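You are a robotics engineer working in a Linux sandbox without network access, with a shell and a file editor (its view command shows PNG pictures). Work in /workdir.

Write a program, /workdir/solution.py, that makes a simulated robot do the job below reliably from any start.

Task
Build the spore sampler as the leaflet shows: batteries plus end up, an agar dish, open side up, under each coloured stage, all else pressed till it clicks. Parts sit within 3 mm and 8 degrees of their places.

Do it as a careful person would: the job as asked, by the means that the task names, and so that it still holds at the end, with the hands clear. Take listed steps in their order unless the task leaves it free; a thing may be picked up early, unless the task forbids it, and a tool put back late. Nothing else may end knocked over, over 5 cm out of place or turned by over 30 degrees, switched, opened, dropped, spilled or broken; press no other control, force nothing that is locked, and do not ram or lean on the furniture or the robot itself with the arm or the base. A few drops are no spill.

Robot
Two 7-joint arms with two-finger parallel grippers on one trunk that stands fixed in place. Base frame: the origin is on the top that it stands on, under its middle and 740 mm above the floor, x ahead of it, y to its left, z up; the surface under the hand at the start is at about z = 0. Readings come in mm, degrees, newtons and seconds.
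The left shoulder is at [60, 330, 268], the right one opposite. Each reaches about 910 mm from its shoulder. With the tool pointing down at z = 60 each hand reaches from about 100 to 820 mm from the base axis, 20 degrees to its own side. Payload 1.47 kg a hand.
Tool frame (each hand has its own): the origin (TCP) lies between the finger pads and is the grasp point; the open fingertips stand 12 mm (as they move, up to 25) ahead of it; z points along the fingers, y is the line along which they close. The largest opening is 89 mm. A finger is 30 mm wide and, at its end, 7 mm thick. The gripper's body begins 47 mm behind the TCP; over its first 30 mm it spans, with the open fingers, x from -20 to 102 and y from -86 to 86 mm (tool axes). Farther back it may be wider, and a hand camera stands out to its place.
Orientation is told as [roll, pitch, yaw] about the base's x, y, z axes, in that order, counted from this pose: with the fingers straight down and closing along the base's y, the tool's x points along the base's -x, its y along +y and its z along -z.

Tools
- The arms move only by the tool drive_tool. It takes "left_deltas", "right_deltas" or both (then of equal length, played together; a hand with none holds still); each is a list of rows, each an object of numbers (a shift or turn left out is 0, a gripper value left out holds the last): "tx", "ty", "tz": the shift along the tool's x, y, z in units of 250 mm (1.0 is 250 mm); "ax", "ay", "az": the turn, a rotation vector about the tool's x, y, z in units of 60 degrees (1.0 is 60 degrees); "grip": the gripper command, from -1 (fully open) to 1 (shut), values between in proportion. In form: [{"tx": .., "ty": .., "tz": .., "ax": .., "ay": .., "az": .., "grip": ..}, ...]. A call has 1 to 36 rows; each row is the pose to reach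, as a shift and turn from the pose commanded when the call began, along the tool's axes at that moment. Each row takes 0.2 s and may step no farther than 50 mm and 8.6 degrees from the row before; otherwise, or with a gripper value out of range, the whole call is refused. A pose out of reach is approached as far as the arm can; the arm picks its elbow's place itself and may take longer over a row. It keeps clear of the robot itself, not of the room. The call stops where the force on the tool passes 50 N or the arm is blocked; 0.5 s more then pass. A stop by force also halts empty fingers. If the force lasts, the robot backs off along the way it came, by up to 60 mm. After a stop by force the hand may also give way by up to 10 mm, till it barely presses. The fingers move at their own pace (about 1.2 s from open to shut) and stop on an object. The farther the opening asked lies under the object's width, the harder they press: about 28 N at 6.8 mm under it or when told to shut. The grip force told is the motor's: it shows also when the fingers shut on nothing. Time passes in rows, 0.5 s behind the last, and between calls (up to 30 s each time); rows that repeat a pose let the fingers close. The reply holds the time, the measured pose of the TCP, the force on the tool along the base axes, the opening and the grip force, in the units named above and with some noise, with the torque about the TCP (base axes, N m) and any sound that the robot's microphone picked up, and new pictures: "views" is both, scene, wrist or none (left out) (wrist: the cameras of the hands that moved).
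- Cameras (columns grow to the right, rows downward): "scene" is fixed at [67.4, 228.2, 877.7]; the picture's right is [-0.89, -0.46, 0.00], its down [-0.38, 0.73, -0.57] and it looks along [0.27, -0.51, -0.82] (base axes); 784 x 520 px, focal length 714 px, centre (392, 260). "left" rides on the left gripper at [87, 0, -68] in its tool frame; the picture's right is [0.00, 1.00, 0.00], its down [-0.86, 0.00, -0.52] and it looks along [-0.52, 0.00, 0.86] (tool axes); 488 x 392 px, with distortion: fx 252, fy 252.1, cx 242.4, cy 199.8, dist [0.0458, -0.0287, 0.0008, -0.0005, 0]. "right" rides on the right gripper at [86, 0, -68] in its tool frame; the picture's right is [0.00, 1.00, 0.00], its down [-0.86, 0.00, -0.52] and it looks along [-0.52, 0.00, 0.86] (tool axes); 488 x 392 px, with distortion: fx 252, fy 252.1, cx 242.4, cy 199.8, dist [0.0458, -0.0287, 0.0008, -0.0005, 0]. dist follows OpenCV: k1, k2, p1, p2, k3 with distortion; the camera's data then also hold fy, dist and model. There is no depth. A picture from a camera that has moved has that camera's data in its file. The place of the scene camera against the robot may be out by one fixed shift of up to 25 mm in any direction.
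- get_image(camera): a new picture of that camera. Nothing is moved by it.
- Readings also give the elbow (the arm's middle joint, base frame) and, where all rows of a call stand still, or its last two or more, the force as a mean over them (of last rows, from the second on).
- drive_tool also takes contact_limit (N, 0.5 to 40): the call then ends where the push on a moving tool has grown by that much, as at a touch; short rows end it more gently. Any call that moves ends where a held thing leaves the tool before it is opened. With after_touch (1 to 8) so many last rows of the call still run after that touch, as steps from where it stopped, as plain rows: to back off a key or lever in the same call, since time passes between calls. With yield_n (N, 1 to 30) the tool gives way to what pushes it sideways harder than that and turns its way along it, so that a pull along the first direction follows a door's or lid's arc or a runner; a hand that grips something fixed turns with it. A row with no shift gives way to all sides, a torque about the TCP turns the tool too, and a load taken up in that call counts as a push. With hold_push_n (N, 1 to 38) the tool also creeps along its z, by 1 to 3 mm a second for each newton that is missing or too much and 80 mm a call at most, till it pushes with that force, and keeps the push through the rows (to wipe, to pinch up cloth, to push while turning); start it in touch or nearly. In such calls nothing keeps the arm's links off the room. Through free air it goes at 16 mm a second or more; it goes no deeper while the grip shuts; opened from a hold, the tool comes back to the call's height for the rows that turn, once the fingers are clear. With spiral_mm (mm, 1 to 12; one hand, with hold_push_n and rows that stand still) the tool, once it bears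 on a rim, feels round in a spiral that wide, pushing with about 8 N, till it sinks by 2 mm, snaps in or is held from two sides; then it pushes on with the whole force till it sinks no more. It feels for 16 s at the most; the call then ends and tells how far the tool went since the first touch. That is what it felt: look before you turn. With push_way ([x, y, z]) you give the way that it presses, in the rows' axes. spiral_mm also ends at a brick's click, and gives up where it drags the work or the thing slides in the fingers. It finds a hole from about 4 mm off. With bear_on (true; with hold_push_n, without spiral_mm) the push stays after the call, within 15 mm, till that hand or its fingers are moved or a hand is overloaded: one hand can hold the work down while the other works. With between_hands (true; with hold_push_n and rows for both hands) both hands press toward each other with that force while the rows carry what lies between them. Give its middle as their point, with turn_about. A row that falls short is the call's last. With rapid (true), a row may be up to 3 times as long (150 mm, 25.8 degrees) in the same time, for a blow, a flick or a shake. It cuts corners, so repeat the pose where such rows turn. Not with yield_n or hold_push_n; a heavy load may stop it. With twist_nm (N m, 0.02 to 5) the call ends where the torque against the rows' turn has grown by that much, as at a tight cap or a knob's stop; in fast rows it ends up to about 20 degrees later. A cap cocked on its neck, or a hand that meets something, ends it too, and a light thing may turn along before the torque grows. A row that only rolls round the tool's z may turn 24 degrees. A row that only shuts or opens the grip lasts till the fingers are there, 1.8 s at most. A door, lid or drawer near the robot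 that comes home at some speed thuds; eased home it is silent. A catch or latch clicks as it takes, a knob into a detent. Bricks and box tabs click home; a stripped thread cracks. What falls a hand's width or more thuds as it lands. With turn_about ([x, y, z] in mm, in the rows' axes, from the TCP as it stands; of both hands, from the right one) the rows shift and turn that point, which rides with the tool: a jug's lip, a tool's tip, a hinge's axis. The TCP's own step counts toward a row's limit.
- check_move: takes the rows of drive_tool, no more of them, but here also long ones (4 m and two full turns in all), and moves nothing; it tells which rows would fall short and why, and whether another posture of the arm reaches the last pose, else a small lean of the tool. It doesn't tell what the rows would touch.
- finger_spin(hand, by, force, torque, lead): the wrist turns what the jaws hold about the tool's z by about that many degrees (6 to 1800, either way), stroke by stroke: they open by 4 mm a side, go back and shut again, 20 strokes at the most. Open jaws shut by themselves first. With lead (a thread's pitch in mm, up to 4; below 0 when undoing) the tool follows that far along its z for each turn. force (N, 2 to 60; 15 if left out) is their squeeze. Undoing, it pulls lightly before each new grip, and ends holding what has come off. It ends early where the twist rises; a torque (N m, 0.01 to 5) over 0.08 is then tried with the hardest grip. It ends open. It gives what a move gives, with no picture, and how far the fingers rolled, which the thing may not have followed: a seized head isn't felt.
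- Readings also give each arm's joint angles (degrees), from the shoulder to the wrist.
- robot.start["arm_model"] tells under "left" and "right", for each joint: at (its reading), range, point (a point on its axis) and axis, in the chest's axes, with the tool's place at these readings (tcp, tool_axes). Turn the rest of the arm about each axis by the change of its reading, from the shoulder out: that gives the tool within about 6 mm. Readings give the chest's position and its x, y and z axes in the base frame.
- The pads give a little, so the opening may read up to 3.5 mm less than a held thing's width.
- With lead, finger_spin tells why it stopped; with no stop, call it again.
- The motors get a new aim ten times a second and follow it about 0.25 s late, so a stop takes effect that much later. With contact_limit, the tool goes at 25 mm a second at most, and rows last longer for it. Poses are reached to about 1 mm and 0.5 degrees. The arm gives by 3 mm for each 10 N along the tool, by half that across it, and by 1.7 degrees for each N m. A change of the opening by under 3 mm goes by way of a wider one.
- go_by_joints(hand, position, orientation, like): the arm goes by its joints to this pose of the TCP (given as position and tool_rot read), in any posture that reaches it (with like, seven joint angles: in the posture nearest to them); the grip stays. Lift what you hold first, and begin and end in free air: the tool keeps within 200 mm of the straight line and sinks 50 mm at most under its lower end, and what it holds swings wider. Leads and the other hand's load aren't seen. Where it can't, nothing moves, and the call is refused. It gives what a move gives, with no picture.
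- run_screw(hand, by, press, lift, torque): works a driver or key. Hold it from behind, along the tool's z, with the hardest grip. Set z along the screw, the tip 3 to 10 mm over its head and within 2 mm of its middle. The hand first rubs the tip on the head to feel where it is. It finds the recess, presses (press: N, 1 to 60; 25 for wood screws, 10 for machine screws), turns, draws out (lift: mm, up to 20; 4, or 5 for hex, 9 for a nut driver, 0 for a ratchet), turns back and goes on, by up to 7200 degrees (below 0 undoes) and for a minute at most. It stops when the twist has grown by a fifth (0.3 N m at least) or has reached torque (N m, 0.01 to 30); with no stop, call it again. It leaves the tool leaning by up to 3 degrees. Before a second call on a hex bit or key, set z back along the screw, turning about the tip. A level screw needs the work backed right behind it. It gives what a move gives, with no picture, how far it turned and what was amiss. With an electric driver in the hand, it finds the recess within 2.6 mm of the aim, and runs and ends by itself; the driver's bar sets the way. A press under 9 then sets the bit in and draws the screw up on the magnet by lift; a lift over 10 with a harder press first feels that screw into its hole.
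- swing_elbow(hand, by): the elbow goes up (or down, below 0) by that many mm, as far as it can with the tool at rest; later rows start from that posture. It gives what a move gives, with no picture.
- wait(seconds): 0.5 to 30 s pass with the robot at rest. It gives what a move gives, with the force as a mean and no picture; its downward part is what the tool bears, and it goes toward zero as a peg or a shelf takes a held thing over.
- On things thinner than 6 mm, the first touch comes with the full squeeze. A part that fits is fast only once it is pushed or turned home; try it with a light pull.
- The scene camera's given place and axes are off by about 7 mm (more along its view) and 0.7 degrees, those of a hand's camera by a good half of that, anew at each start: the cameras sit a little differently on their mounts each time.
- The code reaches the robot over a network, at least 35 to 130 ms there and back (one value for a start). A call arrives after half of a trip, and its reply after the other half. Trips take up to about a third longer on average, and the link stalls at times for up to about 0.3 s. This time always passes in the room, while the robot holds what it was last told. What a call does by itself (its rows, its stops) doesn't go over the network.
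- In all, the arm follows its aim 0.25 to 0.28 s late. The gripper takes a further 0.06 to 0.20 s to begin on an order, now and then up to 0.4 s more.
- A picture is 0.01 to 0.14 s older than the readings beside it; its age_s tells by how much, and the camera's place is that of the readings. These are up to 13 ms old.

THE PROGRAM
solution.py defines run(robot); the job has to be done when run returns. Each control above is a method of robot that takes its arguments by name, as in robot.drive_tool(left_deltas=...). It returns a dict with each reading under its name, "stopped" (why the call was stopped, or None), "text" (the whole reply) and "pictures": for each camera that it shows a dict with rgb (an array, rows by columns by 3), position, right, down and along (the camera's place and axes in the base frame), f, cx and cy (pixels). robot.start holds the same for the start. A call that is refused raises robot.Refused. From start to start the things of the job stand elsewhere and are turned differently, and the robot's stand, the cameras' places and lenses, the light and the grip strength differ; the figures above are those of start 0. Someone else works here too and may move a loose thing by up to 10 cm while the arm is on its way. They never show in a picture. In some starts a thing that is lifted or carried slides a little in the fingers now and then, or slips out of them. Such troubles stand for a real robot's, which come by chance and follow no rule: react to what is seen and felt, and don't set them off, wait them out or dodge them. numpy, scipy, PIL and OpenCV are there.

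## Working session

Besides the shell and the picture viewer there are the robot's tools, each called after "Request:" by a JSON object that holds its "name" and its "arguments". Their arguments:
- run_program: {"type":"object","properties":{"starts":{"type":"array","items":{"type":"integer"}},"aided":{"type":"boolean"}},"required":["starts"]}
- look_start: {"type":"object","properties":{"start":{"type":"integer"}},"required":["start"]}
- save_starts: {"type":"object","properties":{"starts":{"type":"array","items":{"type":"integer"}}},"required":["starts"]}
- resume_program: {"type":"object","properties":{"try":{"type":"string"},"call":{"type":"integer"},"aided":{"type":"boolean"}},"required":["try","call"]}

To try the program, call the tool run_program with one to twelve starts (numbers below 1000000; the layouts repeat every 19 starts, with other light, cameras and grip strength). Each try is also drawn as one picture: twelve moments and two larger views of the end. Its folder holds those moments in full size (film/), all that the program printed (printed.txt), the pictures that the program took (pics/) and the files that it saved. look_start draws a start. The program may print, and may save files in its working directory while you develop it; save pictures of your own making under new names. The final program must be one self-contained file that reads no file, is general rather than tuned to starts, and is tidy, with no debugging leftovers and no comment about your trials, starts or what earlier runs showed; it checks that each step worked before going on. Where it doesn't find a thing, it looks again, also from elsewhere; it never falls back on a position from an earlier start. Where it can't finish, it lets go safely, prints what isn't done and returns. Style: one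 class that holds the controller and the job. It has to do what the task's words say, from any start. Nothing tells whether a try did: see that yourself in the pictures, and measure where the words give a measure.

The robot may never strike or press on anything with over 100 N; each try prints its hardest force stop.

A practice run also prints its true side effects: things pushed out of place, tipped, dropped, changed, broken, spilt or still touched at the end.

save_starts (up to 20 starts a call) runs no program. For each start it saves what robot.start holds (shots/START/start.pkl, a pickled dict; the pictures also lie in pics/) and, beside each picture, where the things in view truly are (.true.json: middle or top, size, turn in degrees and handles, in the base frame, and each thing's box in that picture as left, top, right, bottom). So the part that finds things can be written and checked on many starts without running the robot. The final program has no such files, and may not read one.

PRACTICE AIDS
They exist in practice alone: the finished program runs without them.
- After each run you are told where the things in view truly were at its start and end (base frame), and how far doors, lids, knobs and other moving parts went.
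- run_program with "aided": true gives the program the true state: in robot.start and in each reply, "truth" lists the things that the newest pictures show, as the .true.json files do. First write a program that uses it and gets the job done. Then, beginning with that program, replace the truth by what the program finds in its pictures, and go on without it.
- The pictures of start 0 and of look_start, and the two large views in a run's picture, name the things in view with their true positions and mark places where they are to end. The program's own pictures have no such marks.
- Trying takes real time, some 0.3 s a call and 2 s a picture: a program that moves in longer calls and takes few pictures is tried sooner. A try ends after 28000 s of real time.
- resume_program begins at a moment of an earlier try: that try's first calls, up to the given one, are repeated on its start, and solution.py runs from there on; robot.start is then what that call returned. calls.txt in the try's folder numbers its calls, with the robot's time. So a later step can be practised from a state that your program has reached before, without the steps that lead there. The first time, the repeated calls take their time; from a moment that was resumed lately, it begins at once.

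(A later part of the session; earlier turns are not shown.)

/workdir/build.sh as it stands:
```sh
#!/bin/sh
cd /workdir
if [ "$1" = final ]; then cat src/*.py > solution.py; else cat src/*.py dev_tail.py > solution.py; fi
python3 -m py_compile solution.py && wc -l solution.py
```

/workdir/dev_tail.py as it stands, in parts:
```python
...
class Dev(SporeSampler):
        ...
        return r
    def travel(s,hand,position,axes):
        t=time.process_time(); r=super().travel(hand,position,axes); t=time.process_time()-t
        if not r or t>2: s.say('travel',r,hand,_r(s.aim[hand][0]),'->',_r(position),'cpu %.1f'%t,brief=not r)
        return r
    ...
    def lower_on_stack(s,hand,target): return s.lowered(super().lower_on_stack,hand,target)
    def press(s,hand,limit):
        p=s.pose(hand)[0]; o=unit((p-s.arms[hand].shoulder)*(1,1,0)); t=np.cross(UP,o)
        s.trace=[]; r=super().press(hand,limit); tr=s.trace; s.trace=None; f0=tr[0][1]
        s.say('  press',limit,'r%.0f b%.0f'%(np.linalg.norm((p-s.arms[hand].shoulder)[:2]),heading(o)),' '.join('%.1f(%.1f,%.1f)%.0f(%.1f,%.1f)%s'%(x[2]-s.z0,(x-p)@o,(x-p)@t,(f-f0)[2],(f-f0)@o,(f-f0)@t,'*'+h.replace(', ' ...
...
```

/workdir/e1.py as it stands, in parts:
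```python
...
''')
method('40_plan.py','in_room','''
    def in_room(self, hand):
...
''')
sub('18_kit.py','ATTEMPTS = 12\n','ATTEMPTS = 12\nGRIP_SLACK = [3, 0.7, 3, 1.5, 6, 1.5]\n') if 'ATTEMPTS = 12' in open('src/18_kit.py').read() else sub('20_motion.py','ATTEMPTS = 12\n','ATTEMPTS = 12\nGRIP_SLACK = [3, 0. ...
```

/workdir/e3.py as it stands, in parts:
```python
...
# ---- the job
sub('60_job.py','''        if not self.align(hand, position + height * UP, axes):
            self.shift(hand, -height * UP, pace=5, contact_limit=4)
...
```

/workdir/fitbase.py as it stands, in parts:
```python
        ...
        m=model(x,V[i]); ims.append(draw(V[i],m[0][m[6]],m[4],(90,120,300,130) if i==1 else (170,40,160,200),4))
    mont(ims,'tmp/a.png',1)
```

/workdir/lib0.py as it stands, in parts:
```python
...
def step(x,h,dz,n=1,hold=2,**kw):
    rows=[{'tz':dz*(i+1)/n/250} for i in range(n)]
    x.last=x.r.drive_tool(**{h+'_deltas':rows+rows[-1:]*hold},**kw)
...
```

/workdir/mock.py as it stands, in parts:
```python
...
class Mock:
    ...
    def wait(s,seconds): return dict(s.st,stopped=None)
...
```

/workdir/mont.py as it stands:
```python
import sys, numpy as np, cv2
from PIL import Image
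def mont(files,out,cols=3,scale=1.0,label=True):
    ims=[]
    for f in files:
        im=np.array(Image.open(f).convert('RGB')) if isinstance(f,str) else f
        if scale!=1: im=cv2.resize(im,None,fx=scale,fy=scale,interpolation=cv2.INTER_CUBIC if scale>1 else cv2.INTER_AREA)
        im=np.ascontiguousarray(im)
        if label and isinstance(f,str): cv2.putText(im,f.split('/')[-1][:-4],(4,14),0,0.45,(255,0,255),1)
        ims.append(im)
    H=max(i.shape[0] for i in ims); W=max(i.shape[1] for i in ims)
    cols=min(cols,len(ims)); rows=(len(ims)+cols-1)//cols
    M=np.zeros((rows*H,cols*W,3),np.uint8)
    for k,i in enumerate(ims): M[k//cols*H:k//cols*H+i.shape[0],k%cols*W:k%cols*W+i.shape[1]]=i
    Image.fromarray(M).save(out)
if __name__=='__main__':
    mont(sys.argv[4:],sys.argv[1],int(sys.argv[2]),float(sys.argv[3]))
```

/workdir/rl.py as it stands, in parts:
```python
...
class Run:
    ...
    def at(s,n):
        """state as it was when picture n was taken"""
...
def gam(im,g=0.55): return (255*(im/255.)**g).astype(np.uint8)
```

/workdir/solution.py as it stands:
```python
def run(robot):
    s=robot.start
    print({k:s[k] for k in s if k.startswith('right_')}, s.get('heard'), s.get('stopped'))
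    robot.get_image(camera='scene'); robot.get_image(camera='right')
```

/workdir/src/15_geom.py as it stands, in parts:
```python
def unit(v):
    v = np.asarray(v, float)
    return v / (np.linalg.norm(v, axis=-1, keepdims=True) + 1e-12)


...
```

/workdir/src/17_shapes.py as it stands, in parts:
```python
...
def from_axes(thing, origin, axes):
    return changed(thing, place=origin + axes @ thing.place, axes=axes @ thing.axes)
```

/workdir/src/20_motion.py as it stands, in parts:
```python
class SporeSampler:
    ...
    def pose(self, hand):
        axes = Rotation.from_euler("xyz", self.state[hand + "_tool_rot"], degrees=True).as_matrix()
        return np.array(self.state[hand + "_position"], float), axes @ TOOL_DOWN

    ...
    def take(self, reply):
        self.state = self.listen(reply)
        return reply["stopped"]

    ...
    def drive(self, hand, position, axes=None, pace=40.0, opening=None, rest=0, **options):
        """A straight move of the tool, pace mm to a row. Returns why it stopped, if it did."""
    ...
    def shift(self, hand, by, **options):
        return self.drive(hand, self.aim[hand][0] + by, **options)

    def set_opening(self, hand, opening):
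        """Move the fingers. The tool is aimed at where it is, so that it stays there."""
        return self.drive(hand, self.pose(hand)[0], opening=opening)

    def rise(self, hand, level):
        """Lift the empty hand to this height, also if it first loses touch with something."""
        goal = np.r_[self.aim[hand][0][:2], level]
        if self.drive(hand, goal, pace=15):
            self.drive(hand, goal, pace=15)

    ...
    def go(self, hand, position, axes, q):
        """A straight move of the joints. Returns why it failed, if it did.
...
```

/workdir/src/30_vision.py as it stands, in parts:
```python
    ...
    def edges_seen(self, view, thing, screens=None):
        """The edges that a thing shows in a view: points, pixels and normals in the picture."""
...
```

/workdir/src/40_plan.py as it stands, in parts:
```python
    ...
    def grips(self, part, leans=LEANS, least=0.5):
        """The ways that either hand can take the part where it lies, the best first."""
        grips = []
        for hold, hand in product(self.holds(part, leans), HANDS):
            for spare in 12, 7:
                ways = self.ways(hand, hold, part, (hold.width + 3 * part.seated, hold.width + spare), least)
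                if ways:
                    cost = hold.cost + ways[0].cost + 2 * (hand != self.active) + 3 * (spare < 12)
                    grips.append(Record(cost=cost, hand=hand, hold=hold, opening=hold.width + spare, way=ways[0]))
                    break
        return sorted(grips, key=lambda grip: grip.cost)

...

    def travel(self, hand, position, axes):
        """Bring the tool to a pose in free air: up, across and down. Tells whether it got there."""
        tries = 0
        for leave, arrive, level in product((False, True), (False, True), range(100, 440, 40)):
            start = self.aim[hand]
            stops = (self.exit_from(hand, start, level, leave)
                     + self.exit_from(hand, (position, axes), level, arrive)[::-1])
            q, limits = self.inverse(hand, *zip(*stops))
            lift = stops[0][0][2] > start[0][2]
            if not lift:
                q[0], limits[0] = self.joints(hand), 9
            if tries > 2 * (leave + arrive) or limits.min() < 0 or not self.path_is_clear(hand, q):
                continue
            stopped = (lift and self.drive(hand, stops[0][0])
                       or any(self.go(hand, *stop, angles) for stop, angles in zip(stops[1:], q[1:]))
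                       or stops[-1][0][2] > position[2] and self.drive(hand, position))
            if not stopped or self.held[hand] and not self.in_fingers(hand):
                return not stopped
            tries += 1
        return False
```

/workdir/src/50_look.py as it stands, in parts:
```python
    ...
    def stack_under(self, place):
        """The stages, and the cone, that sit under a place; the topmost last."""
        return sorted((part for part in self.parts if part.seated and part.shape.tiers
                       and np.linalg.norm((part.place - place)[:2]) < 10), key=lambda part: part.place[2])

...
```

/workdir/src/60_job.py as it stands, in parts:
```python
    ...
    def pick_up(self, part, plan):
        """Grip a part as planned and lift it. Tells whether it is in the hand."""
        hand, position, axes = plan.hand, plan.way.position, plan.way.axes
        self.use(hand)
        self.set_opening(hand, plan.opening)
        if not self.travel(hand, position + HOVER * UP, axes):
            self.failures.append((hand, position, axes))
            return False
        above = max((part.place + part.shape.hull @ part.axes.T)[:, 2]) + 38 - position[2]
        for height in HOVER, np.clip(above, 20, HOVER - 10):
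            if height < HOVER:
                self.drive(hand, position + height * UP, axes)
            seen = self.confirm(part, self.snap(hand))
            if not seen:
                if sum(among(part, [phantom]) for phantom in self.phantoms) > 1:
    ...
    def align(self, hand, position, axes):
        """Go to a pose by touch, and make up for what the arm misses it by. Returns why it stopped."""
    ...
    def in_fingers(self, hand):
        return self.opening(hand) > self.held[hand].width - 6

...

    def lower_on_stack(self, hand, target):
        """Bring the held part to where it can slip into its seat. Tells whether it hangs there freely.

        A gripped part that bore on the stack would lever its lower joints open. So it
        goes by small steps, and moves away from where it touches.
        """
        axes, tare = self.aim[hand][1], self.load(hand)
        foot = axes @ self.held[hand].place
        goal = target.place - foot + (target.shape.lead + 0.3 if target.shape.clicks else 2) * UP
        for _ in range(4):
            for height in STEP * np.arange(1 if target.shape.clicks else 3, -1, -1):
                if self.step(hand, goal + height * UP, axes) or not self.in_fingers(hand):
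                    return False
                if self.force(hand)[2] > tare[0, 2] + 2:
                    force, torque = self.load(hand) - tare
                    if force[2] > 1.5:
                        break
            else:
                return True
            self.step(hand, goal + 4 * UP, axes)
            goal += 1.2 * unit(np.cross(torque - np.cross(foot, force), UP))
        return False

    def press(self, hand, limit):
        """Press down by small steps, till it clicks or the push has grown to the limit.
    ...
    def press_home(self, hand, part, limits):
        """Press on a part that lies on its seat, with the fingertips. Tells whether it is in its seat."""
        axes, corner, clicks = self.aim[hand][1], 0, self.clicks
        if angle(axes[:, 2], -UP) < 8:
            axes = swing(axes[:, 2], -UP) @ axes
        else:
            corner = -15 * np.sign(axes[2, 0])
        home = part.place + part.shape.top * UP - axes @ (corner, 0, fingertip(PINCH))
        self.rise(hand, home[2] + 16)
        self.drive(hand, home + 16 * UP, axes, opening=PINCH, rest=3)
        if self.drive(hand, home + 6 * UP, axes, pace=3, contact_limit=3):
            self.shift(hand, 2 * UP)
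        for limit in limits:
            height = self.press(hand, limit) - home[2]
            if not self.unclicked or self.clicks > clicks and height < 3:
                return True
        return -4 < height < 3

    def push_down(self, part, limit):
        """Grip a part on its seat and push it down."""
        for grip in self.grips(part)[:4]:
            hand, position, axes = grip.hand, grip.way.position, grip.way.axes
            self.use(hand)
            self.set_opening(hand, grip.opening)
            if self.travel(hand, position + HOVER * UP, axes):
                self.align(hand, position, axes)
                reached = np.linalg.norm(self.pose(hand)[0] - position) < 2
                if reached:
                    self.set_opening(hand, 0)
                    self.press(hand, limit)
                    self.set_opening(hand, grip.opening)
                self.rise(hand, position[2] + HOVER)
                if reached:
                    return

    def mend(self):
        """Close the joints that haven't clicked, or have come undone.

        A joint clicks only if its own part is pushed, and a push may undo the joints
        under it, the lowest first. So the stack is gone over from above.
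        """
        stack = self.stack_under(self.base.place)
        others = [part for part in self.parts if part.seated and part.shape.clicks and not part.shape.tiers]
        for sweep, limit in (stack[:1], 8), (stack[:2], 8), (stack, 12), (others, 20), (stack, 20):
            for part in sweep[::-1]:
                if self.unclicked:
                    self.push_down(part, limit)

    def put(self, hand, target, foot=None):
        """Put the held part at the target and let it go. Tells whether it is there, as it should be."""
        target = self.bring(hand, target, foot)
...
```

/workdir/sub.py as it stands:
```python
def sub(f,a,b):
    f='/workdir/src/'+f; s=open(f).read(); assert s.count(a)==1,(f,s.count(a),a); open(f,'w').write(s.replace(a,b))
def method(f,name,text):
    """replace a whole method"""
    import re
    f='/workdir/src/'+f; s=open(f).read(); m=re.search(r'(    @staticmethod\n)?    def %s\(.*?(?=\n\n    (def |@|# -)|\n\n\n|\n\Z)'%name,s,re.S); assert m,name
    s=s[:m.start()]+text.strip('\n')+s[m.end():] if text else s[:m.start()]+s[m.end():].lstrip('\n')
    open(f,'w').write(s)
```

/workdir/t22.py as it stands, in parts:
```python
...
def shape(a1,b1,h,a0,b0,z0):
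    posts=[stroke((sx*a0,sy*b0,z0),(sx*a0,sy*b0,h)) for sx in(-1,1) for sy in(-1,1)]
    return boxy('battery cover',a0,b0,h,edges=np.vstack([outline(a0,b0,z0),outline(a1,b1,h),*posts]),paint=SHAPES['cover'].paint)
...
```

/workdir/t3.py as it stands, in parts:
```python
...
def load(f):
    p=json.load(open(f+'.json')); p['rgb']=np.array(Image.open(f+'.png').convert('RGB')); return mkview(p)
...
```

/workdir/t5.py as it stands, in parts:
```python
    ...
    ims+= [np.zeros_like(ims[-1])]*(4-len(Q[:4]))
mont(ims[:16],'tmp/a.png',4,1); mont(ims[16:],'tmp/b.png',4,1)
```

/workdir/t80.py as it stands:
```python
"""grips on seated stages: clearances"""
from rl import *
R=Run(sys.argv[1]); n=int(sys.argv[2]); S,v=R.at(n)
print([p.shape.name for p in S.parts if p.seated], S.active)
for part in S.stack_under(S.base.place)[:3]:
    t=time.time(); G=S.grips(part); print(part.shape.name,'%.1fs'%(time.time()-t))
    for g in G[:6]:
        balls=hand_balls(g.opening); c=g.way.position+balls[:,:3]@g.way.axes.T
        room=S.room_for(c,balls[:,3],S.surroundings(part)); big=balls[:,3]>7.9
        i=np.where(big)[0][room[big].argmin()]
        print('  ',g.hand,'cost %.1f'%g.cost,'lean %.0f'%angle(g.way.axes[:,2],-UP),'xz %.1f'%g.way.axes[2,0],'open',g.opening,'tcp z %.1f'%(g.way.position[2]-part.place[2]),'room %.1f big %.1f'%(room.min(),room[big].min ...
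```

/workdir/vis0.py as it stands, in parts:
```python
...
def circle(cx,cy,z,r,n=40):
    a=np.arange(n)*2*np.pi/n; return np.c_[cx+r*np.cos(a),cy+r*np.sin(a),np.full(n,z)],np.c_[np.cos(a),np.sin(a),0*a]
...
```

```bash
cd /workdir; cat > e10.py <<'E'
from sub import *
method('20_motion.py','set_opening','''
    def set_opening(self, hand, opening):
        """Move the fingers, and wait for them. The tool is aimed at where it is, so that it stays there."""
        self.drive(hand, self.pose(hand)[0], opening=opening)
        if abs(self.opening(hand) - opening) > 3:
            self.take(self.robot.wait(seconds=0.7))
''')
sub('40_plan.py','''    def travel(self, hand, position, axes):
        """Bring the tool to a pose in free air: up, across and down. Tells whether it got there."""
''','''    def travel(self, hand, position, axes, opening=None):
        """Bring the tool to a pose in free air: up, across and down. Tells whether it got there.

        An opening is set before the way down, where nothing is between or beside the fingers.
        """
''')
sub('40_plan.py','''                       or any(self.go(hand, *stop, angles) for stop, angles in zip(stops[1:], q[1:]))
                       or stops[-1][0][2] > position[2] and self.drive(hand, position))
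''','''                       or any(self.go(hand, *stop, angles) for stop, angles in zip(stops[1:], q[1:])))
            if not stopped and opening:
                self.set_opening(hand, opening)
            if not stopped and stops[-1][0][2] > position[2]:
                stopped = self.drive(hand, position)
''')
sub('60_job.py','''        self.set_opening(hand, plan.opening)
        if not self.travel(hand, position + HOVER * UP, axes):
''','''        if not self.travel(hand, position + HOVER * UP, axes, plan.opening):
''')
sub('40_plan.py','''            for spare in 12, 7:
                ways = self.ways(hand, hold, part, (hold.width + 3 * part.seated, hold.width + spare), least)
                if ways:
                    cost = hold.cost + ways[0].cost + 2 * (hand != self.active) + 3 * (spare < 12)
                    grips.append(Record(cost=cost, hand=hand, hold=hold, opening=hold.width + spare, way=ways[0]))
                    break
''','''            for spare in (24,) if part.seated else (12, 7):
                opening = min(hold.width + spare, FULL_OPENING)
                ways = self.ways(hand, hold, part, (opening,) if part.seated else (hold.width, opening), least)
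                if ways:
                    cost = hold.cost + ways[0].cost + 2 * (hand != self.active) + 3 * (spare < 12)
                    grips.append(Record(cost=cost, hand=hand, hold=hold, opening=opening, way=ways[0]))
                    break
''')
E
python3 e10.py; ./build.sh; sed -i 's/G=S.grips(part)/G=S.grips(part,LEANS,float(sys.argv[3]))/; s/\[:3\]:/[:6]:/; s/G\[:6\]/G[:3]/' t80.py; python3 t80.py 031_start71 118 5; python3 t80.py 031_start82 121 5
```

```text
1797 solution.py
['battery', 'battery', 'battery cover', 'agar dish', 'agar dish', 'purple stage', 'agar dish', 'blue stage', 'agar dish', 'green stage', 'yellow stage', 'agar dish'] right
purple stage 0.1s
   right cost 11.4 lean 45 xz 0.7 open 80 tcp z 29.9 room 5.1 big 5.1 [ 15.  -6. -52.   8.] close dir -45
   right cost 11.8 lean 45 xz -0.7 open 80 tcp z 29.8 room 5.4 big 5.4 [-15.  -6. -52.   8.] close dir -90
   right cost 13.0 lean 60 xz 0.9 open 80 tcp z 27.8 room 7.4 big 13.6 [ 15.  -6. -52.   8.] close dir -45
blue stage 0.2s
   right cost 11.1 lean 45 xz 0.7 open 80 tcp z 29.9 room 8.9 big 8.9 [ 15.  -6. -52.   8.] close dir -30
   right cost 11.4 lean 45 xz -0.7 open 80 tcp z 29.8 room 9.5 big 9.5 [-15.   6. -52.   8.] close dir -90
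   right cost 12.8 lean 60 xz 0.9 open 80 tcp z 27.8 room 11.7 big 13.1 [ 15.   6. -52.   8.] close dir -45
green stage 0.3s
   right cost 0.9 lean 0 xz -0.0 open 80 tcp z 25.6 room 10.6 big 10.6 [ 15.   6. -52.   8.] close dir -90
   left cost 2.9 lean 0 xz -0.0 open 80 tcp z 25.6 room 10.6 big 10.6 [ 15.  -6. -52.   8.] close dir -180
   right cost 3.8 lean 15 xz -0.3 open 80 tcp z 28.7 room 10.7 big 10.7 [ 15.   6. -52.   8.] close dir -105
yellow stage 0.3s
   right cost 0.4 lean 0 xz -0.0 open 80 tcp z 25.6 room 15.6 big 22.0 [ -8. -48. -21.   8.] close dir -90
   left cost 2.4 lean 0 xz -0.0 open 80 tcp z 25.6 room 16.1 big 22.0 [ -8.  48. -21.   8.] close dir 180
   right cost 3.4 lean 15 xz 0.3 open 80 tcp z 28.7 room 16.7 big 23.1 [  8. -48. -21.   8.] close dir -75
['battery', 'battery', 'battery cover', 'agar dish', 'agar dish', 'purple stage', 'agar dish', 'blue stage', 'agar dish', 'green stage', 'agar dish', 'yellow stage', 'red stage', 'inlet cone', 'dust cap'] left
purple stage 0.1s
   left cost 13.3 lean 60 xz -0.9 open 80 tcp z 27.8 room 7.4 big 13.9 [-15.   6. -52.   8.] close dir 150
   right cost 15.4 lean 60 xz -0.9 open 80 tcp z 27.8 room 7.4 big 13.8 [-15.   6. -52.   8.] close dir 135
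   left cost 16.3 lean 70 xz 0.9 open 80 tcp z 25.5 room 6.4 big 10.1 [ 91.   0. -80.  23.] close dir -45
blue stage 0.1s
   left cost 11.5 lean 45 xz -0.7 open 80 tcp z 29.9 room 5.6 big 5.6 [-15.   6. -52.   8.] close dir 165
   left cost 13.0 lean 60 xz -0.9 open 80 tcp z 27.8 room 8.8 big 14.0 [-15.  -6. -52.   8.] close dir -165
   right cost 13.7 lean 45 xz -0.7 open 80 tcp z 29.9 room 5.5 big 5.5 [-15.   6. -52.   8.] close dir 150
green stage 0.1s
   left cost 11.2 lean 45 xz 0.7 open 80 tcp z 29.9 room 5.4 big 5.4 [ 15.  -6. -52.   8.] close dir -105
   left cost 11.4 lean 45 xz -0.7 open 80 tcp z 29.9 room 5.2 big 5.2 [-15.  -6. -52.   8.] close dir 165
   left cost 12.8 lean 60 xz 0.9 open 80 tcp z 27.8 room 11.8 big 13.8 [ 15.  -6. -52.   8.] close dir -135
yellow stage 0.2s
   left cost 9.9 lean 45 xz 0.7 open 80 tcp z 29.9 room 8.7 big 8.7 [ 15.  -6. -52.   8.] close dir -105
   left cost 10.0 lean 45 xz -0.7 open 80 tcp z 29.9 room 8.7 big 8.7 [-15.  -6. -52.   8.] close dir 165
   left cost 11.0 lean 45 xz 0.7 open 80 tcp z 29.9 room 11.9 big 13.8 [ 15.  -6. -52.   8.] close dir -90
red stage 0.3s
   left cost 6.7 lean 30 xz 0.5 open 80 tcp z 30.2 room 11.8 big 11.9 [ 15.  -6. -52.   8.] close dir -135
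   left cost 6.7 lean 30 xz -0.5 open 80 tcp z 30.2 room 12.0 big 12.2 [-15.   6. -52.   8.] close dir 165
   left cost 6.8 lean 30 xz 0.5 open 80 tcp z 30.2 room 8.9 big 8.9 [ 15.  -6. -52.   8.] close dir -135
inlet cone 0.4s
   left cost 0.8 lean 0 xz 0.0 open 44 tcp z 53.3 room 8.6 big 19.6 [ -8. -30. -13.   8.] close dir -165
   right cost 2.8 lean 0 xz 0.0 open 44 tcp z 53.3 room 8.6 big 19.6 [ -8. -30. -13.   8.] close dir 165
   left cost 3.8 lean 15 xz -0.3 open 44 tcp z 56.3 room 8.7 big 21.0 [  8.  30. -13.   8.] close dir 180
```

```bash
cd /workdir; cat > e11.py <<'E'
from sub import *
method('60_job.py','lower_on_stack','''
    def lower_on_stack(self, hand, target):
        """Bring the held part to just over the lip that it is to slip on. Tells whether it hangs there freely.

        A gripped part that bore on the stack would lever its lower joints open. So it goes by small
        steps, and moves away from where it touches. A dish is dipped in, to feel that it fits.
        """
        axes, tare = self.aim[hand][1], self.load(hand)
        foot = axes @ self.held[hand].place
        goal = target.place - foot + (target.shape.lead + 0.3) * UP
        for _ in range(4):
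            for steps in (1, 0) if target.shape.clicks else (0, -1, -2, -3, 0):
                if self.step(hand, goal + steps * STEP * UP, axes) or not self.in_fingers(hand):
                    return False
                if self.force(hand)[2] > tare[0, 2] + 2:
                    force, torque = self.load(hand) - tare
                    if force[2] > 1.5:
                        break
            else:
                return True
            self.step(hand, goal + 3 * STEP * UP, axes)
            goal += 1.2 * unit(np.cross(torque - np.cross(foot, force), UP))
        return False
''')
method('60_job.py','press','''
    def press(self, hand, limit, reach):
        """Press down by small steps, till it clicks, the push has grown to the limit or the reach is used up.

        Under the push the arm gives outward. That would lever the stack open, so the steps
        make up for it. Returns the height that the tool came down to.
        """
        position, axes = self.pose(hand)
        inward = unit((self.arms[hand].shoulder - position) * (1, 1, 0))
        clicks, tare, push, free = self.clicks, self.load(hand)[0, 2], 0, 0
        for depth in STEP * np.arange(1, 36):
            if self.clicks > clicks or push > limit or self.pose(hand)[0][2] < position[2] - reach:
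                break
            self.step(hand, position - depth * UP + inward * GIVE * (push + 2) * (push > 1.2), axes)
            push = self.force(hand)[2] - tare
            free = depth if push < 1.2 else free
        if self.clicks == clicks:
            self.load(hand)
        reached = self.pose(hand)[0][2]
        for depth in free, max(free - 4 * STEP, 0):
            self.step(hand, position - depth * UP, axes)
        return reached
''')
sub('60_job.py','''        self.rise(hand, home[2] + 16)
        self.drive(hand, home + 16 * UP, axes, opening=PINCH, rest=3)
        if self.drive(hand, home + 6 * UP, axes, pace=3, contact_limit=3):
            self.shift(hand, 2 * UP)
        for limit in limits:
            height = self.press(hand, limit) - home[2]
''','''        over = home + (part.shape.lead + 1) * UP
        self.rise(hand, over[2] + 10)
        self.drive(hand, over + 10 * UP, axes, opening=PINCH, rest=3)
        if self.drive(hand, over, axes, pace=3, contact_limit=3):
            self.shift(hand, 2 * UP)
        for limit in limits:
            height = self.press(hand, limit, self.pose(hand)[0][2] - home[2] + 5) - home[2]
''')
method('60_job.py','push_down','''
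    def push_down(self, part, limit):
        """Grip a part on its seat, push it down, and draw the open fingers off over the sampler's top."""
        top = max(other.place[2] + other.shape.height for other in self.parts if other.seated)
        for grip in self.grips(part, LEANS, 6)[:2] + self.grips(part, LEANS, 2)[:2]:
            hand, position, axes = grip.hand, grip.way.position, grip.way.axes
            self.use(hand)
            if self.travel(hand, position + HOVER * UP, axes, grip.opening):
                self.align(hand, position, axes)
                reached = np.linalg.norm(self.pose(hand)[0] - position) < 2
                if reached:
                    self.set_opening(hand, 0)
                    self.press(hand, limit, 3)
                    self.set_opening(hand, grip.opening)
                self.rise(hand, top + 45)
                if reached:
                    return
''')
method('60_job.py','mend','''
    def mend(self):
        """Close the joints that haven't clicked, or have come undone.

        A joint clicks only if its own part is pushed, and a push may undo the joints under it,
        the lowest first. So the stack is gone over downward, from ever higher up.
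        """
        stack = self.stack_under(self.base.place)
        others = [part for part in self.parts if part.seated and part.shape.clicks and not part.shape.tiers]
        sweeps = [(stack[:1], 8), (stack[:2], 8), (stack[:3], 10), (stack, 12)]
        for sweep, limit in sweeps + [(others, 20), (stack, 20)] + sweeps[:3]:
            for part in sweep[::-1]:
                if self.unclicked:
                    self.push_down(part, limit)
''')
E
python3 e11.py; ./build.sh; timeout 550 python3 mock.py 0 2 13 2>&1 | cut -c1-200
```

```text
1799 solution.py
L 0 Traceback (most recent call last):
  File "/workdir/mock.py", line 50, in <module>
    t0=time.time(); print('L',L,end=' '); S.build(); print('\n'.join(S.brief)); print('t %.0f calls %d pics %d cpu %.0f'%(S.t,S.ncall,len(S.meta),time.time()-t0),flush=True)
                                          ~~~~~~~^^
  File "sol", line 1664, in build
  File "tail", line 55, in install
  File "sol", line 1648, in install
  File "sol", line 1320, in pick_up
TypeError: Dev.travel() takes 4 positional arguments but 5 were given
```

```bash
cd /workdir; python3 - <<'E'
s=open('dev_tail.py').read()
s=s.replace("def travel(s,hand,position,axes):","def travel(s,hand,position,axes,opening=None):").replace("super().travel(hand,position,axes)","super().travel(hand,position,axes,opening)")
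s=s.replace("def press(s,hand,limit):","def press(s,hand,limit,reach):").replace("super().press(hand,limit)","super().press(hand,limit,reach)")
open('dev_tail.py','w').write(s)
E
./build.sh; (timeout 550 python3 mock.py 0 2 13 2>&1 | cut -c1-200) ; for r in 71 73 74 76 77; do echo "--- $r"; awk '/== install cover/,/== install dish/' runs/031_start$r/log.txt | grep -v "force on the tool changed" | grep -v "sight v.* base" | sed 's/, / /g; s/  */ /g; s/battery cover/cover/; s/ like.*match [0-9.]*//; s/ [0-9]*s / /' | cut -c1-130; done
```

```text
1799 solution.py
L 0 The spore sampler is built.
33 152s views [8, 6, 6, 5]
t 680 calls 445 pics 93 cpu 8
L 2 The spore sampler is built.
35 156s views [8, 6, 6, 6]
t 667 calls 445 pics 94 cpu 7
L 13 The spore sampler is built.
36 156s views [8, 6, 6, 6]
40 177s plan battery [175.1, 51.1, 12.9] tilt 91 left cost 16.7 lean 88/8 w 26 open 38 seat False cpu 0.7
58 215s plan battery [242.9, -200.4, 21.9] tilt 90 left cost 18.7 lean 45/45 w 26 open 38 seat False cpu 0.4
t 812 calls 505 pics 107 cpu 9
--- 71
116 == install cover
116 seek [171.0 -360.6 16.4] {'cover': 1}
127 found [38 41] cover [173.1 -360.9 6.1] tilt 9.3 cpu 3
127 seek done {}
127 plan cover [173.1 -360.9 6.1] tilt 9 right cost 21.1 lean 45/39 w 43 open 55 seat True cpu 2.4
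130 sight v42 cover [173.0 -360.4 6.1] tilt 9.3 moved [-0.1 0.5 -0.0]
132 sight v43 cover [172.4 -361.3 6.1] tilt 9.3 moved [-0.5 -1.0 -0.0]
137 grip True w 43.5 at [178.9 -372.5 38.2]
138 gripped v44 cover [172.6 -361.2 6.0] tilt 9.3 change [0.2 0.0 0.1] appears [2.3 0.1 -2.6] 1.0 deg
142 held v45 cover [395.7 -147.1 121.1] tilt 25.1 change [10.8 0.5 7.0] 25.2 deg
148 held v46 cover [479.0 -227.8 131.6] tilt 104.1 change [-8.0 -0.6 -7.3] 14.0 deg
151 held v47 cover [478.2 -217.1 60.8] tilt 88.7 change [2.0 -0.4 -1.8] 1.4 deg
157 lower cover True from [-0.4 0.2 11.2] to [-0.4 -0.3 -3.2] F [0.0 0.4 0.1] un 0
159 seek [478.5 -229.3 47.5] {'cover': 1}
168 found [48 51] cover [478.0 -216.8 46.8] tilt 90.2 cpu 20
168 seek done {}
168 plan cover [478.0 -216.8 46.8] tilt 90 right cost 16.5 lean 45/45 w 43 open 55 seat False cpu 0.9
173 sight v52 cover [478.4 -215.9 46.8] tilt 90.2 moved [0.3 0.8 -0.0]
175 sight v53 cover [478.5 -216.2 46.8] tilt 90.2 moved [0.2 -0.3 -0.0]
180 grip True w 42.6 at [480.0 -249.1 55.5]
181 gripped v54 cover [480.1 -216.1 46.8] tilt 90.2 change [0.1 0.0 0.1] appears [-0.4 -0.2 0.4] 0.2 deg
186 held v55 cover [299.0 -337.4 87.1] tilt 4.4 change [-8.6 -0.4 8.4] 4.3 deg
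190 held v56 cover [298.8 -350.9 20.0] tilt 0.2 change [0.0 0.0 0.0] 0.0 deg
196 lower cover True from [0.5 -0.4 10.8] to [0.7 0.0 1.3] F [1.5 0.4 0.4] un 0
198 plan cover [298.7 -349.6 9.0] tilt 0 left cost 10.2 lean 15/15 w 43 open 55 seat True cpu 1.6
205 sight v57 cover [298.2 -351.8 9.0] tilt 0.0 moved [-0.5 -2.1 0.0]
207 sight v58 cover [298.3 -357.6 9.0] tilt 0.0 moved [0.0 -5.8 -0.0]
207 plan cover [298.3 -357.6 9.0] tilt 0 left cost 8.1 lean 15/15 w 43 open 55 seat True cpu 1.7
212 sight v59 cover [298.2 -360.8 9.0] tilt 0.0 moved [-0.1 -3.2 -0.0]
214 sight v60 cover [298.1 -361.0 9.0] tilt 0.0 moved [-0.1 -0.2 -0.0]
218 grip True w 42.8 at [296.9 -360.7 41.7]
219 gripped v61 cover [296.9 -361.3 8.8] tilt 0.0 change [0.3 0.0 0.3] appears [0.2 0.5 -0.2] 0.6 deg
223 held v62 cover [391.8 -145.2 134.4] tilt 0.2 change [0.0 0.0 0.0] 0.0 deg
227 held v63 cover [393.0 -144.2 65.4] tilt 0.1 change [0.0 0.0 0.0] 0.0 deg
236 EV snap | stopped in row 1 (left hand): it sank and bears again or is held from two sides; the commanded pose is now th w 42.8
236 spiral stopped in row 1 (left hand): it sank and bears again or is held from two sides; the comm snap
236 lower cover True from [0.1 0.8 10.4] to [-1.2 -0.8 0.3] F [0.9 -0.4 0.2] un 0
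238 == install dish
--- 73
110 == install cover
110 seek [121.4 -56.5 15.9] {'cover': 1}
119 found [37 40] cover [124.3 -56.4 5.8] tilt 14.2 cpu 3
119 seek done {}
119 plan cover [124.3 -56.4 5.8] tilt 14 left cost 12.4 lean 15/1 w 77 open 89 seat True cpu 2.0
122 sight v41 cover [124.4 -56.5 5.8] tilt 14.2 moved [0.1 -0.1 0.0]
124 sight v42 cover [124.6 -56.5 5.8] tilt 14.2 moved [0.2 -0.0 0.0]
129 grip True w 77.0 at [119.4 -55.2 28.7]
130 gripped v43 cover [124.5 -55.4 6.0] tilt 14.2 change [-0.2 0.0 -0.2] appears [-0.4 0.3 0.4] 0.9 deg
134 held v44 cover [405.1 -152.7 134.1] tilt 0.3 change [0.0 0.0 0.0] 0.0 deg
138 held v45 cover [405.2 -150.9 48.7] tilt 25.2 change [6.2 0.1 14.5] 25.5 deg
143 lower cover True from [-0.2 0.1 10.2] to [1.1 0.1 2.2] F [0.7 0.8 -0.4] un 1
158 press 7 r591 b-54 17.9(0.1,-0.3)1(-0.9,-0.4) 17.5(0.3,-0.4)3(-0.9,-0.4) 17.4(-0.4,0.1)5(0.1,-0.4) 17.3(-0.3,0.1)6(-0.4,-0.4) 1
170 press 10 r591 b-54 17.5(0.3,0.2)2(0.2,-0.6) 17.4(-0.2,0.2)3(1.2,-1.0) 17.3(-0.2,0.2)6(-0.7,0.1) 17.3(-0.3,0.2)6(0.5,-0.6) 17.3
186 press 14 r591 b-54 17.7(0.2,0.2)2(-0.8,1.4) 17.7(0.1,0.1)4(-1.2,1.7) 17.7(-0.0,0.1)5(0.8,1.1) 17.7(0.0,0.2)8(-0.8,0.8) 17.7(0.
205 press 20 r591 b-54 17.6(0.5,0.0)3(-0.7,-0.4) 17.5(-0.2,0.1)4(0.5,0.3) 17.4(-0.1,0.1)6(-0.1,-0.1) 17.4(-0.2,0.2)6(0.1,-0.3) 17.
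205 home cover False un 1
206 seek [405.4 -153.3 64.8] {'cover': 1}
215 found [46 49] cover [406.5 -147.6 62.3] tilt 20.5 cpu 10
215 seek done {}
215 plan cover [406.5 -147.6 62.3] tilt 20 left cost 10.7 lean 0/20 w 43 open 55 seat True cpu 2.6
218 sight v50 cover [406.5 -147.9 62.3] tilt 20.5 moved [0.1 -0.3 0.0]
220 sight v51 cover [406.7 -148.0 62.3] tilt 20.5 moved [0.2 -0.1 0.0]
225 grip True w 42.7 at [410.5 -137.3 92.7]
226 gripped v52 cover [406.5 -147.9 62.5] tilt 20.5 change [-0.2 0.0 -0.2] appears [-0.0 -0.1 0.0] 1.7 deg
229 held v53 cover [405.4 -153.3 134.5] tilt 0.2 change [0.0 0.0 0.0] 0.0 deg
233 held v54 cover [406.2 -153.7 64.5] tilt 0.1 change [0.0 0.0 0.0] 0.0 deg
240 lower cover True from [-0.3 0.5 10.6] to [-0.1 0.3 3.3] F [-1.3 -0.8 -0.2] un 1
250 EV snap | None w 6.5
252 press 7 r594 b-54 2.4(0.1,-0.1)2(-1.2,-1.3) 2.0(-0.7,0.2)2(-0.6,0.4)*snap un 0
252 home cover True un 0
253 == install dish
--- 74
110 == install cover
110 seek [177.4 -349.2 18.8] {'cover': 1}
123 found [38 41] cover [179.3 -349.1 7.1] tilt 9.5 cpu 4
123 seek done {}
123 plan cover [179.3 -349.1 7.1] tilt 9 right cost 20.7 lean 45/36 w 43 open 55 seat True cpu 2.7
127 sight v42 cover [178.8 -349.0 7.1] tilt 9.5 moved [-0.5 0.1 -0.0]
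129 sight v43 cover [179.0 -348.6 7.1] tilt 9.5 moved [0.2 0.4 -0.0]
133 grip True w 42.9 at [189.7 -345.0 39.6]
134 gripped v44 cover [179.4 -349.9 7.1] tilt 9.5 change [0.0 0.0 0.0] appears [0.3 0.0 -0.3] 1.0 deg
138 held v45 cover [384.6 -197.1 139.9] tilt 10.8 change [-10.5 0.2 2.4] 10.9 deg
144 held v46 cover [450.0 -286.5 136.7] tilt 105.8 change [17.1 0.2 0.3] 15.7 deg
148 held v47 cover [450.0 -298.9 63.8] tilt 90.5 change [2.1 -0.2 -4.3] 0.9 deg
154 lower cover True from [-0.3 -0.5 10.6] to [-0.0 -0.6 0.4] F [0.6 -0.9 0.9] un 0
156 seek [450.0 -310.6 47.5] {'cover': 1}
165 found [48 51] cover [450.0 -300.5 46.5] tilt 90.2 cpu 14
165 seek done {}
165 plan cover [450.0 -300.5 46.5] tilt 90 right cost 15.9 lean 30/60 w 43 open 55 seat False cpu 1.1
170 sight v52 cover [449.4 -299.9 46.5] tilt 90.2 moved [-0.6 0.6 -0.0]
172 sight v53 cover [449.5 -299.6 46.5] tilt 90.2 moved [0.0 0.2 -0.0]
177 grip True w 43.0 at [451.6 -331.9 58.4]
178 gripped v54 cover [450.6 -300.1 46.3] tilt 90.2 change [-0.4 0.0 -0.4] appears [0.6 0.2 -0.6] 1.0 deg
183 held v55 cover [449.9 -311.2 89.3] tilt 0.2 change [0.0 0.0 0.0] 0.0 deg
186 held v56 cover [449.9 -310.9 19.7] tilt 0.1 change [0.0 0.0 0.0] 0.0 deg
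190 lower cover True from [0.1 -0.3 12.0] to [0.2 -0.7 0.0] F [0.0 -0.1 0.0] un 0
192 plan cover [450.0 -310.6 9.0] tilt 0 right cost 5.8 lean 0/0 w 43 open 55 seat True cpu 1.3
197 sight v57 cover [450.5 -312.7 9.0] tilt 0.0 moved [0.5 -2.1 -0.0]
199 sight v58 cover [450.6 -312.9 9.0] tilt 0.0 moved [0.1 -0.2 -0.0]
202 grip True w 42.7 at [451.0 -313.6 37.6]
203 gripped v59 cover [451.0 -313.0 8.9] tilt 0.0 change [0.1 0.0 0.1] appears [-1.0 -0.8 1.0] 1.3 deg
207 held v60 cover [392.4 -196.0 134.9] tilt 0.2 change [0.0 0.0 0.0] 0.0 deg
210 held v61 cover [393.8 -196.3 65.3] tilt 0.1 change [0.0 0.0 0.0] 0.0 deg
220 EV snap | stopped in row 1 (right hand): it sank and bears again or is held from two sides; the commanded pose is now t w 42.7
220 spiral stopped in row 1 (right hand): it sank and bears again or is held from two sides; the com snap
220 lower cover True from [0.2 -0.3 11.2] to [-0.7 0.1 0.6] F [-0.2 -0.2 0.0] un 0
222 == install dish
--- 76
108 == install cover
108 seek [171.2 -387.8 17.3] {'cover': 1}
117 found [37 40] cover [172.9 -387.9 6.4] tilt 8.6 cpu 3
117 seek done {}
117 plan cover [172.9 -387.9 6.4] tilt 9 right cost 28.8 lean 30/25 w 77 open 89 seat True cpu 2.4
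120 sight v41 cover [173.3 -387.5 6.4] tilt 8.6 moved [0.3 0.4 -0.0]
122 sight v42 cover [172.6 -387.3 6.4] tilt 8.6 moved [-0.6 0.2 0.0]
125 grip True w 77.1 at [175.0 -392.7 32.4]
126 gripped v43 cover [172.8 -387.0 6.6] tilt 8.6 change [-0.1 0.0 -0.1] appears [0.1 0.2 -0.1] 1.0 deg
130 held v44 cover [397.4 -180.2 129.2] tilt 16.7 change [5.0 0.1 2.9] 16.9 deg
134 held v45 cover [398.1 -182.3 65.3] tilt 0.2 change [0.0 0.0 0.0] 0.0 deg
141 EV None | stopped in row 1 (right hand): it sank and bears again or is held from two sides; the commanded pose is now t w 77.1
141 spiral stopped in row 1 (right hand): it sank and bears again or is held from two sides; the com None
142 lower cover True from [-0.1 0.3 10.8] to [-1.6 1.9 0.7] F [-0.5 0.8 0.3] un 1
152 EV snap | None w 6.6
154 press 7 r371 b25 5.6(-0.1,-0.3)2(1.8,-0.5) 4.8(0.3,0.3)3(0.9,-0.2)*snap un 0
154 home cover True un 0
155 == install dish
--- 77
139 == install cover
139 seek [179.7 -420.0 18.5] {'cover': 1}
148 found [48 51] cover [182.2 -420.5 8.9] tilt 10.2 cpu 3
148 seek done {}
148 plan cover [182.2 -420.5 8.9] tilt 10 right cost 19.1 lean 30/21 w 77 open 89 seat True cpu 3.8
152 sight v52 cover [182.1 -420.7 8.9] tilt 10.2 moved [-0.2 -0.2 -0.0]
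154 sight v53 cover [183.0 -420.4 8.9] tilt 10.2 moved [0.9 0.3 -0.0]
159 grip True w 77.2 at [184.1 -424.0 35.5]
160 gripped v54 cover [182.9 -421.0 8.4] tilt 10.2 change [0.3 0.0 0.4] appears [-0.7 0.3 0.7] 0.9 deg
164 held v55 cover [392.2 -209.7 127.4] tilt 5.3 change [-6.9 0.0 11.7] 5.4 deg
168 held v56 cover [392.5 -196.7 64.8] tilt 0.2 change [0.0 0.0 0.0] 0.0 deg
178 lower cover False from [-0.3 0.2 10.5] to [0.6 -0.5 8.2] F [-0.5 -0.4 -0.4] un 1
181 held v57 cover [393.2 -196.9 134.3] tilt 0.2 change [0.0 0.0 0.0] 0.0 deg
185 held v58 cover [392.7 -198.0 65.4] tilt 0.2 change [0.0 0.0 0.0] 0.0 deg
195 lower cover False from [0.4 -0.2 11.0] to [-0.1 -1.2 8.4] F [-0.2 -0.2 -0.1] un 1
198 held v59 cover [393.1 -182.7 135.7] tilt 8.1 change [10.7 -0.2 -9.4] 8.2 deg
202 held v60 cover [392.5 -196.8 65.6] tilt 0.2 change [0.0 0.0 0.0] 0.0 deg
212 spiral None None
216 lower cover False from [0.3 -0.5 10.7] to [-7.4 -2.8 5.7] F [2.2 3.6 -0.8] un 1
221 held v61 cover [476.4 -401.7 88.7] tilt 0.1 change [0.0 0.0 0.0] 0.0 deg
223 held v62 cover [476.6 -400.4 19.5] tilt 0.1 change [0.0 0.0 0.0] 0.0 deg
227 lower cover True from [-0.3 0.1 10.7] to [0.2 -0.1 1.1] F [0.6 0.1 0.8] un 0
229 seek [476.8 -400.5 19.6] {'cover': 1}
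239 found [63 66] cover [478.0 -401.0 9.0] tilt 0.0 cpu 3
239 seek done {}
239 plan cover [478.0 -401.0 9.0] tilt 0 right cost 6.2 lean 0/0 w 43 open 55 seat True cpu 1.7
242 sight v67 cover [478.4 -400.6 9.0] tilt 0.0 moved [0.5 0.4 -0.0]
244 sight v68 cover [478.5 -400.4 9.0] tilt 0.0 moved [0.0 0.2 -0.0]
248 grip True w 43.1 at [479.2 -397.8 37.2]
249 gripped v69 cover [479.1 -400.6 8.8] tilt 0.0 change [0.2 0.0 0.2] appears [-0.3 0.4 0.3] 0.1 deg
252 held v70 cover [392.2 -196.8 134.5] tilt 0.1 change [0.0 0.0 0.0] 0.0 deg
254 held v71 cover [392.3 -197.3 65.2] tilt 0.0 change [0.0 0.0 0.0] 0.0 deg
261 EV snap | stopped in row 1 (right hand): it sank and bears again or is held from two sides; the commanded pose is now t w 43.1
261 spiral stopped in row 1 (right hand): it sank and bears again or is held from two sides; the com snap
262 lower cover True from [-0.1 -0.3 11.1] to [0.2 0.8 0.7] F [-1.7 -1.6 2.5] un 0
264 == install dish
```

```bash
cd /workdir; sed -n 1,200p off.py | head -60; cat > t81.py <<'E'
"""held cover pictures: grip picture and later ones, with the model as at the grip"""
from rl import *
rows=[]
for run,ns in (('71',(44,45,46)),('71',(54,55,56)),('74',(44,45,46)),('77',(54,55,59)),('76',(43,44,45))):
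    R=Run('031_start'+run); S,v=R.at(ns[0]); h=v.hand; held=S.held[h]; row=[]
    for n in ns:
        S,v=R.at(n); im=gam(v.rgb,0.5).copy(); t=from_axes(held,*v.tool)
        for p in S.edges_seen(v,t)[1]: cv2.circle(im,tuple(int(round(x)) for x in p),1,(255,0,0),-1)
        cv2.putText(im,'%s v%d'%(run,n),(5,20),0,0.6,(0,255,0),2); row.append(im)
    rows.append(np.hstack(row))
cv2.imwrite('tmp/a.png',np.vstack(rows[:3])[...,::-1]); cv2.imwrite('tmp/b.png',np.vstack(rows[3:])[...,::-1])
E
python3 t81.py
```

```text
"""offline harness"""
import pickle,glob,sys,time,numpy as np,cv2
from mont import mont
np.set_printoptions(precision=2,suppress=True,linewidth=170)
exec(compile(''.join(open(f).read() for f in sorted(glob.glob('/workdir/src/*.py'))),'sol','exec'))
class FakeRobot:
    Refused=RuntimeError
    def __init__(s,start): s.start=start
def sets():
    F={}
    for f in glob.glob('runs/008_*/pics.pkl')+glob.glob('runs/009_*/pics.pkl')+glob.glob('runs/010_*/pics.pkl'):
        F[int(f.split('start')[1].split('/')[0])%19]=f
    return dict(sorted(F.items()))
def mk(S,p):
    S.state=p['read']; v=S.view_of(p['cam'],p); v.tag=p['tag']; v.truth=p['truth']; return v
def load(f):
    D=pickle.load(open(f,'rb'))
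    if isinstance(D,list):
        n=int(f.split('start')[1].split('/')[0])%19
        D=dict(pics=D,start=pickle.load(open('shots/%d/start.pkl'%n,'rb')))
    S=SporeSampler(FakeRobot(D['start'])); V=[mk(S,p) for p in D['pics']]
    T=[]
    for tr in [D['start'].get('truth')]+[p['truth'] for p in D['pics']]:
        for t in tr or []:
            if not any(t['name']==u['name'] and np.hypot(*np.subtract(t['centre'],u['centre'])[:2])<8 for u in T): T.append(t)
    return S,V,T
def draw(S,v,things,c=None,w=70,sc=3,free=False):
    im=v.rgb.copy()
    if free: im=(im*(0.5+0.5*S.layer(v,'free')[...,None])).astype(np.uint8)
    if c is None and w: c=S.project(v,middle(things[0]))[0]
    if w:
        o=np.rint(c-w).astype(int); im=cv2.warpAffine(im,np.array([[1,0,-o[0]],[0,1,-o[1]]],float),(2*w,2*w))
    else: o=np.zeros(2)
    im=cv2.resize(im,None,fx=sc,fy=sc,interpolation=cv2.INTER_CUBIC)
    for t in things:
        for a in (S.edges_seen(v,t,S.screens(t))[1]-o+0.5)*sc-0.5:
            if abs(a).max()<5000: cv2.circle(im,(int(round(a[0])),int(round(a[1]))),1 if sc>1.5 else 0,(255,0,255),-1)
    return im
```

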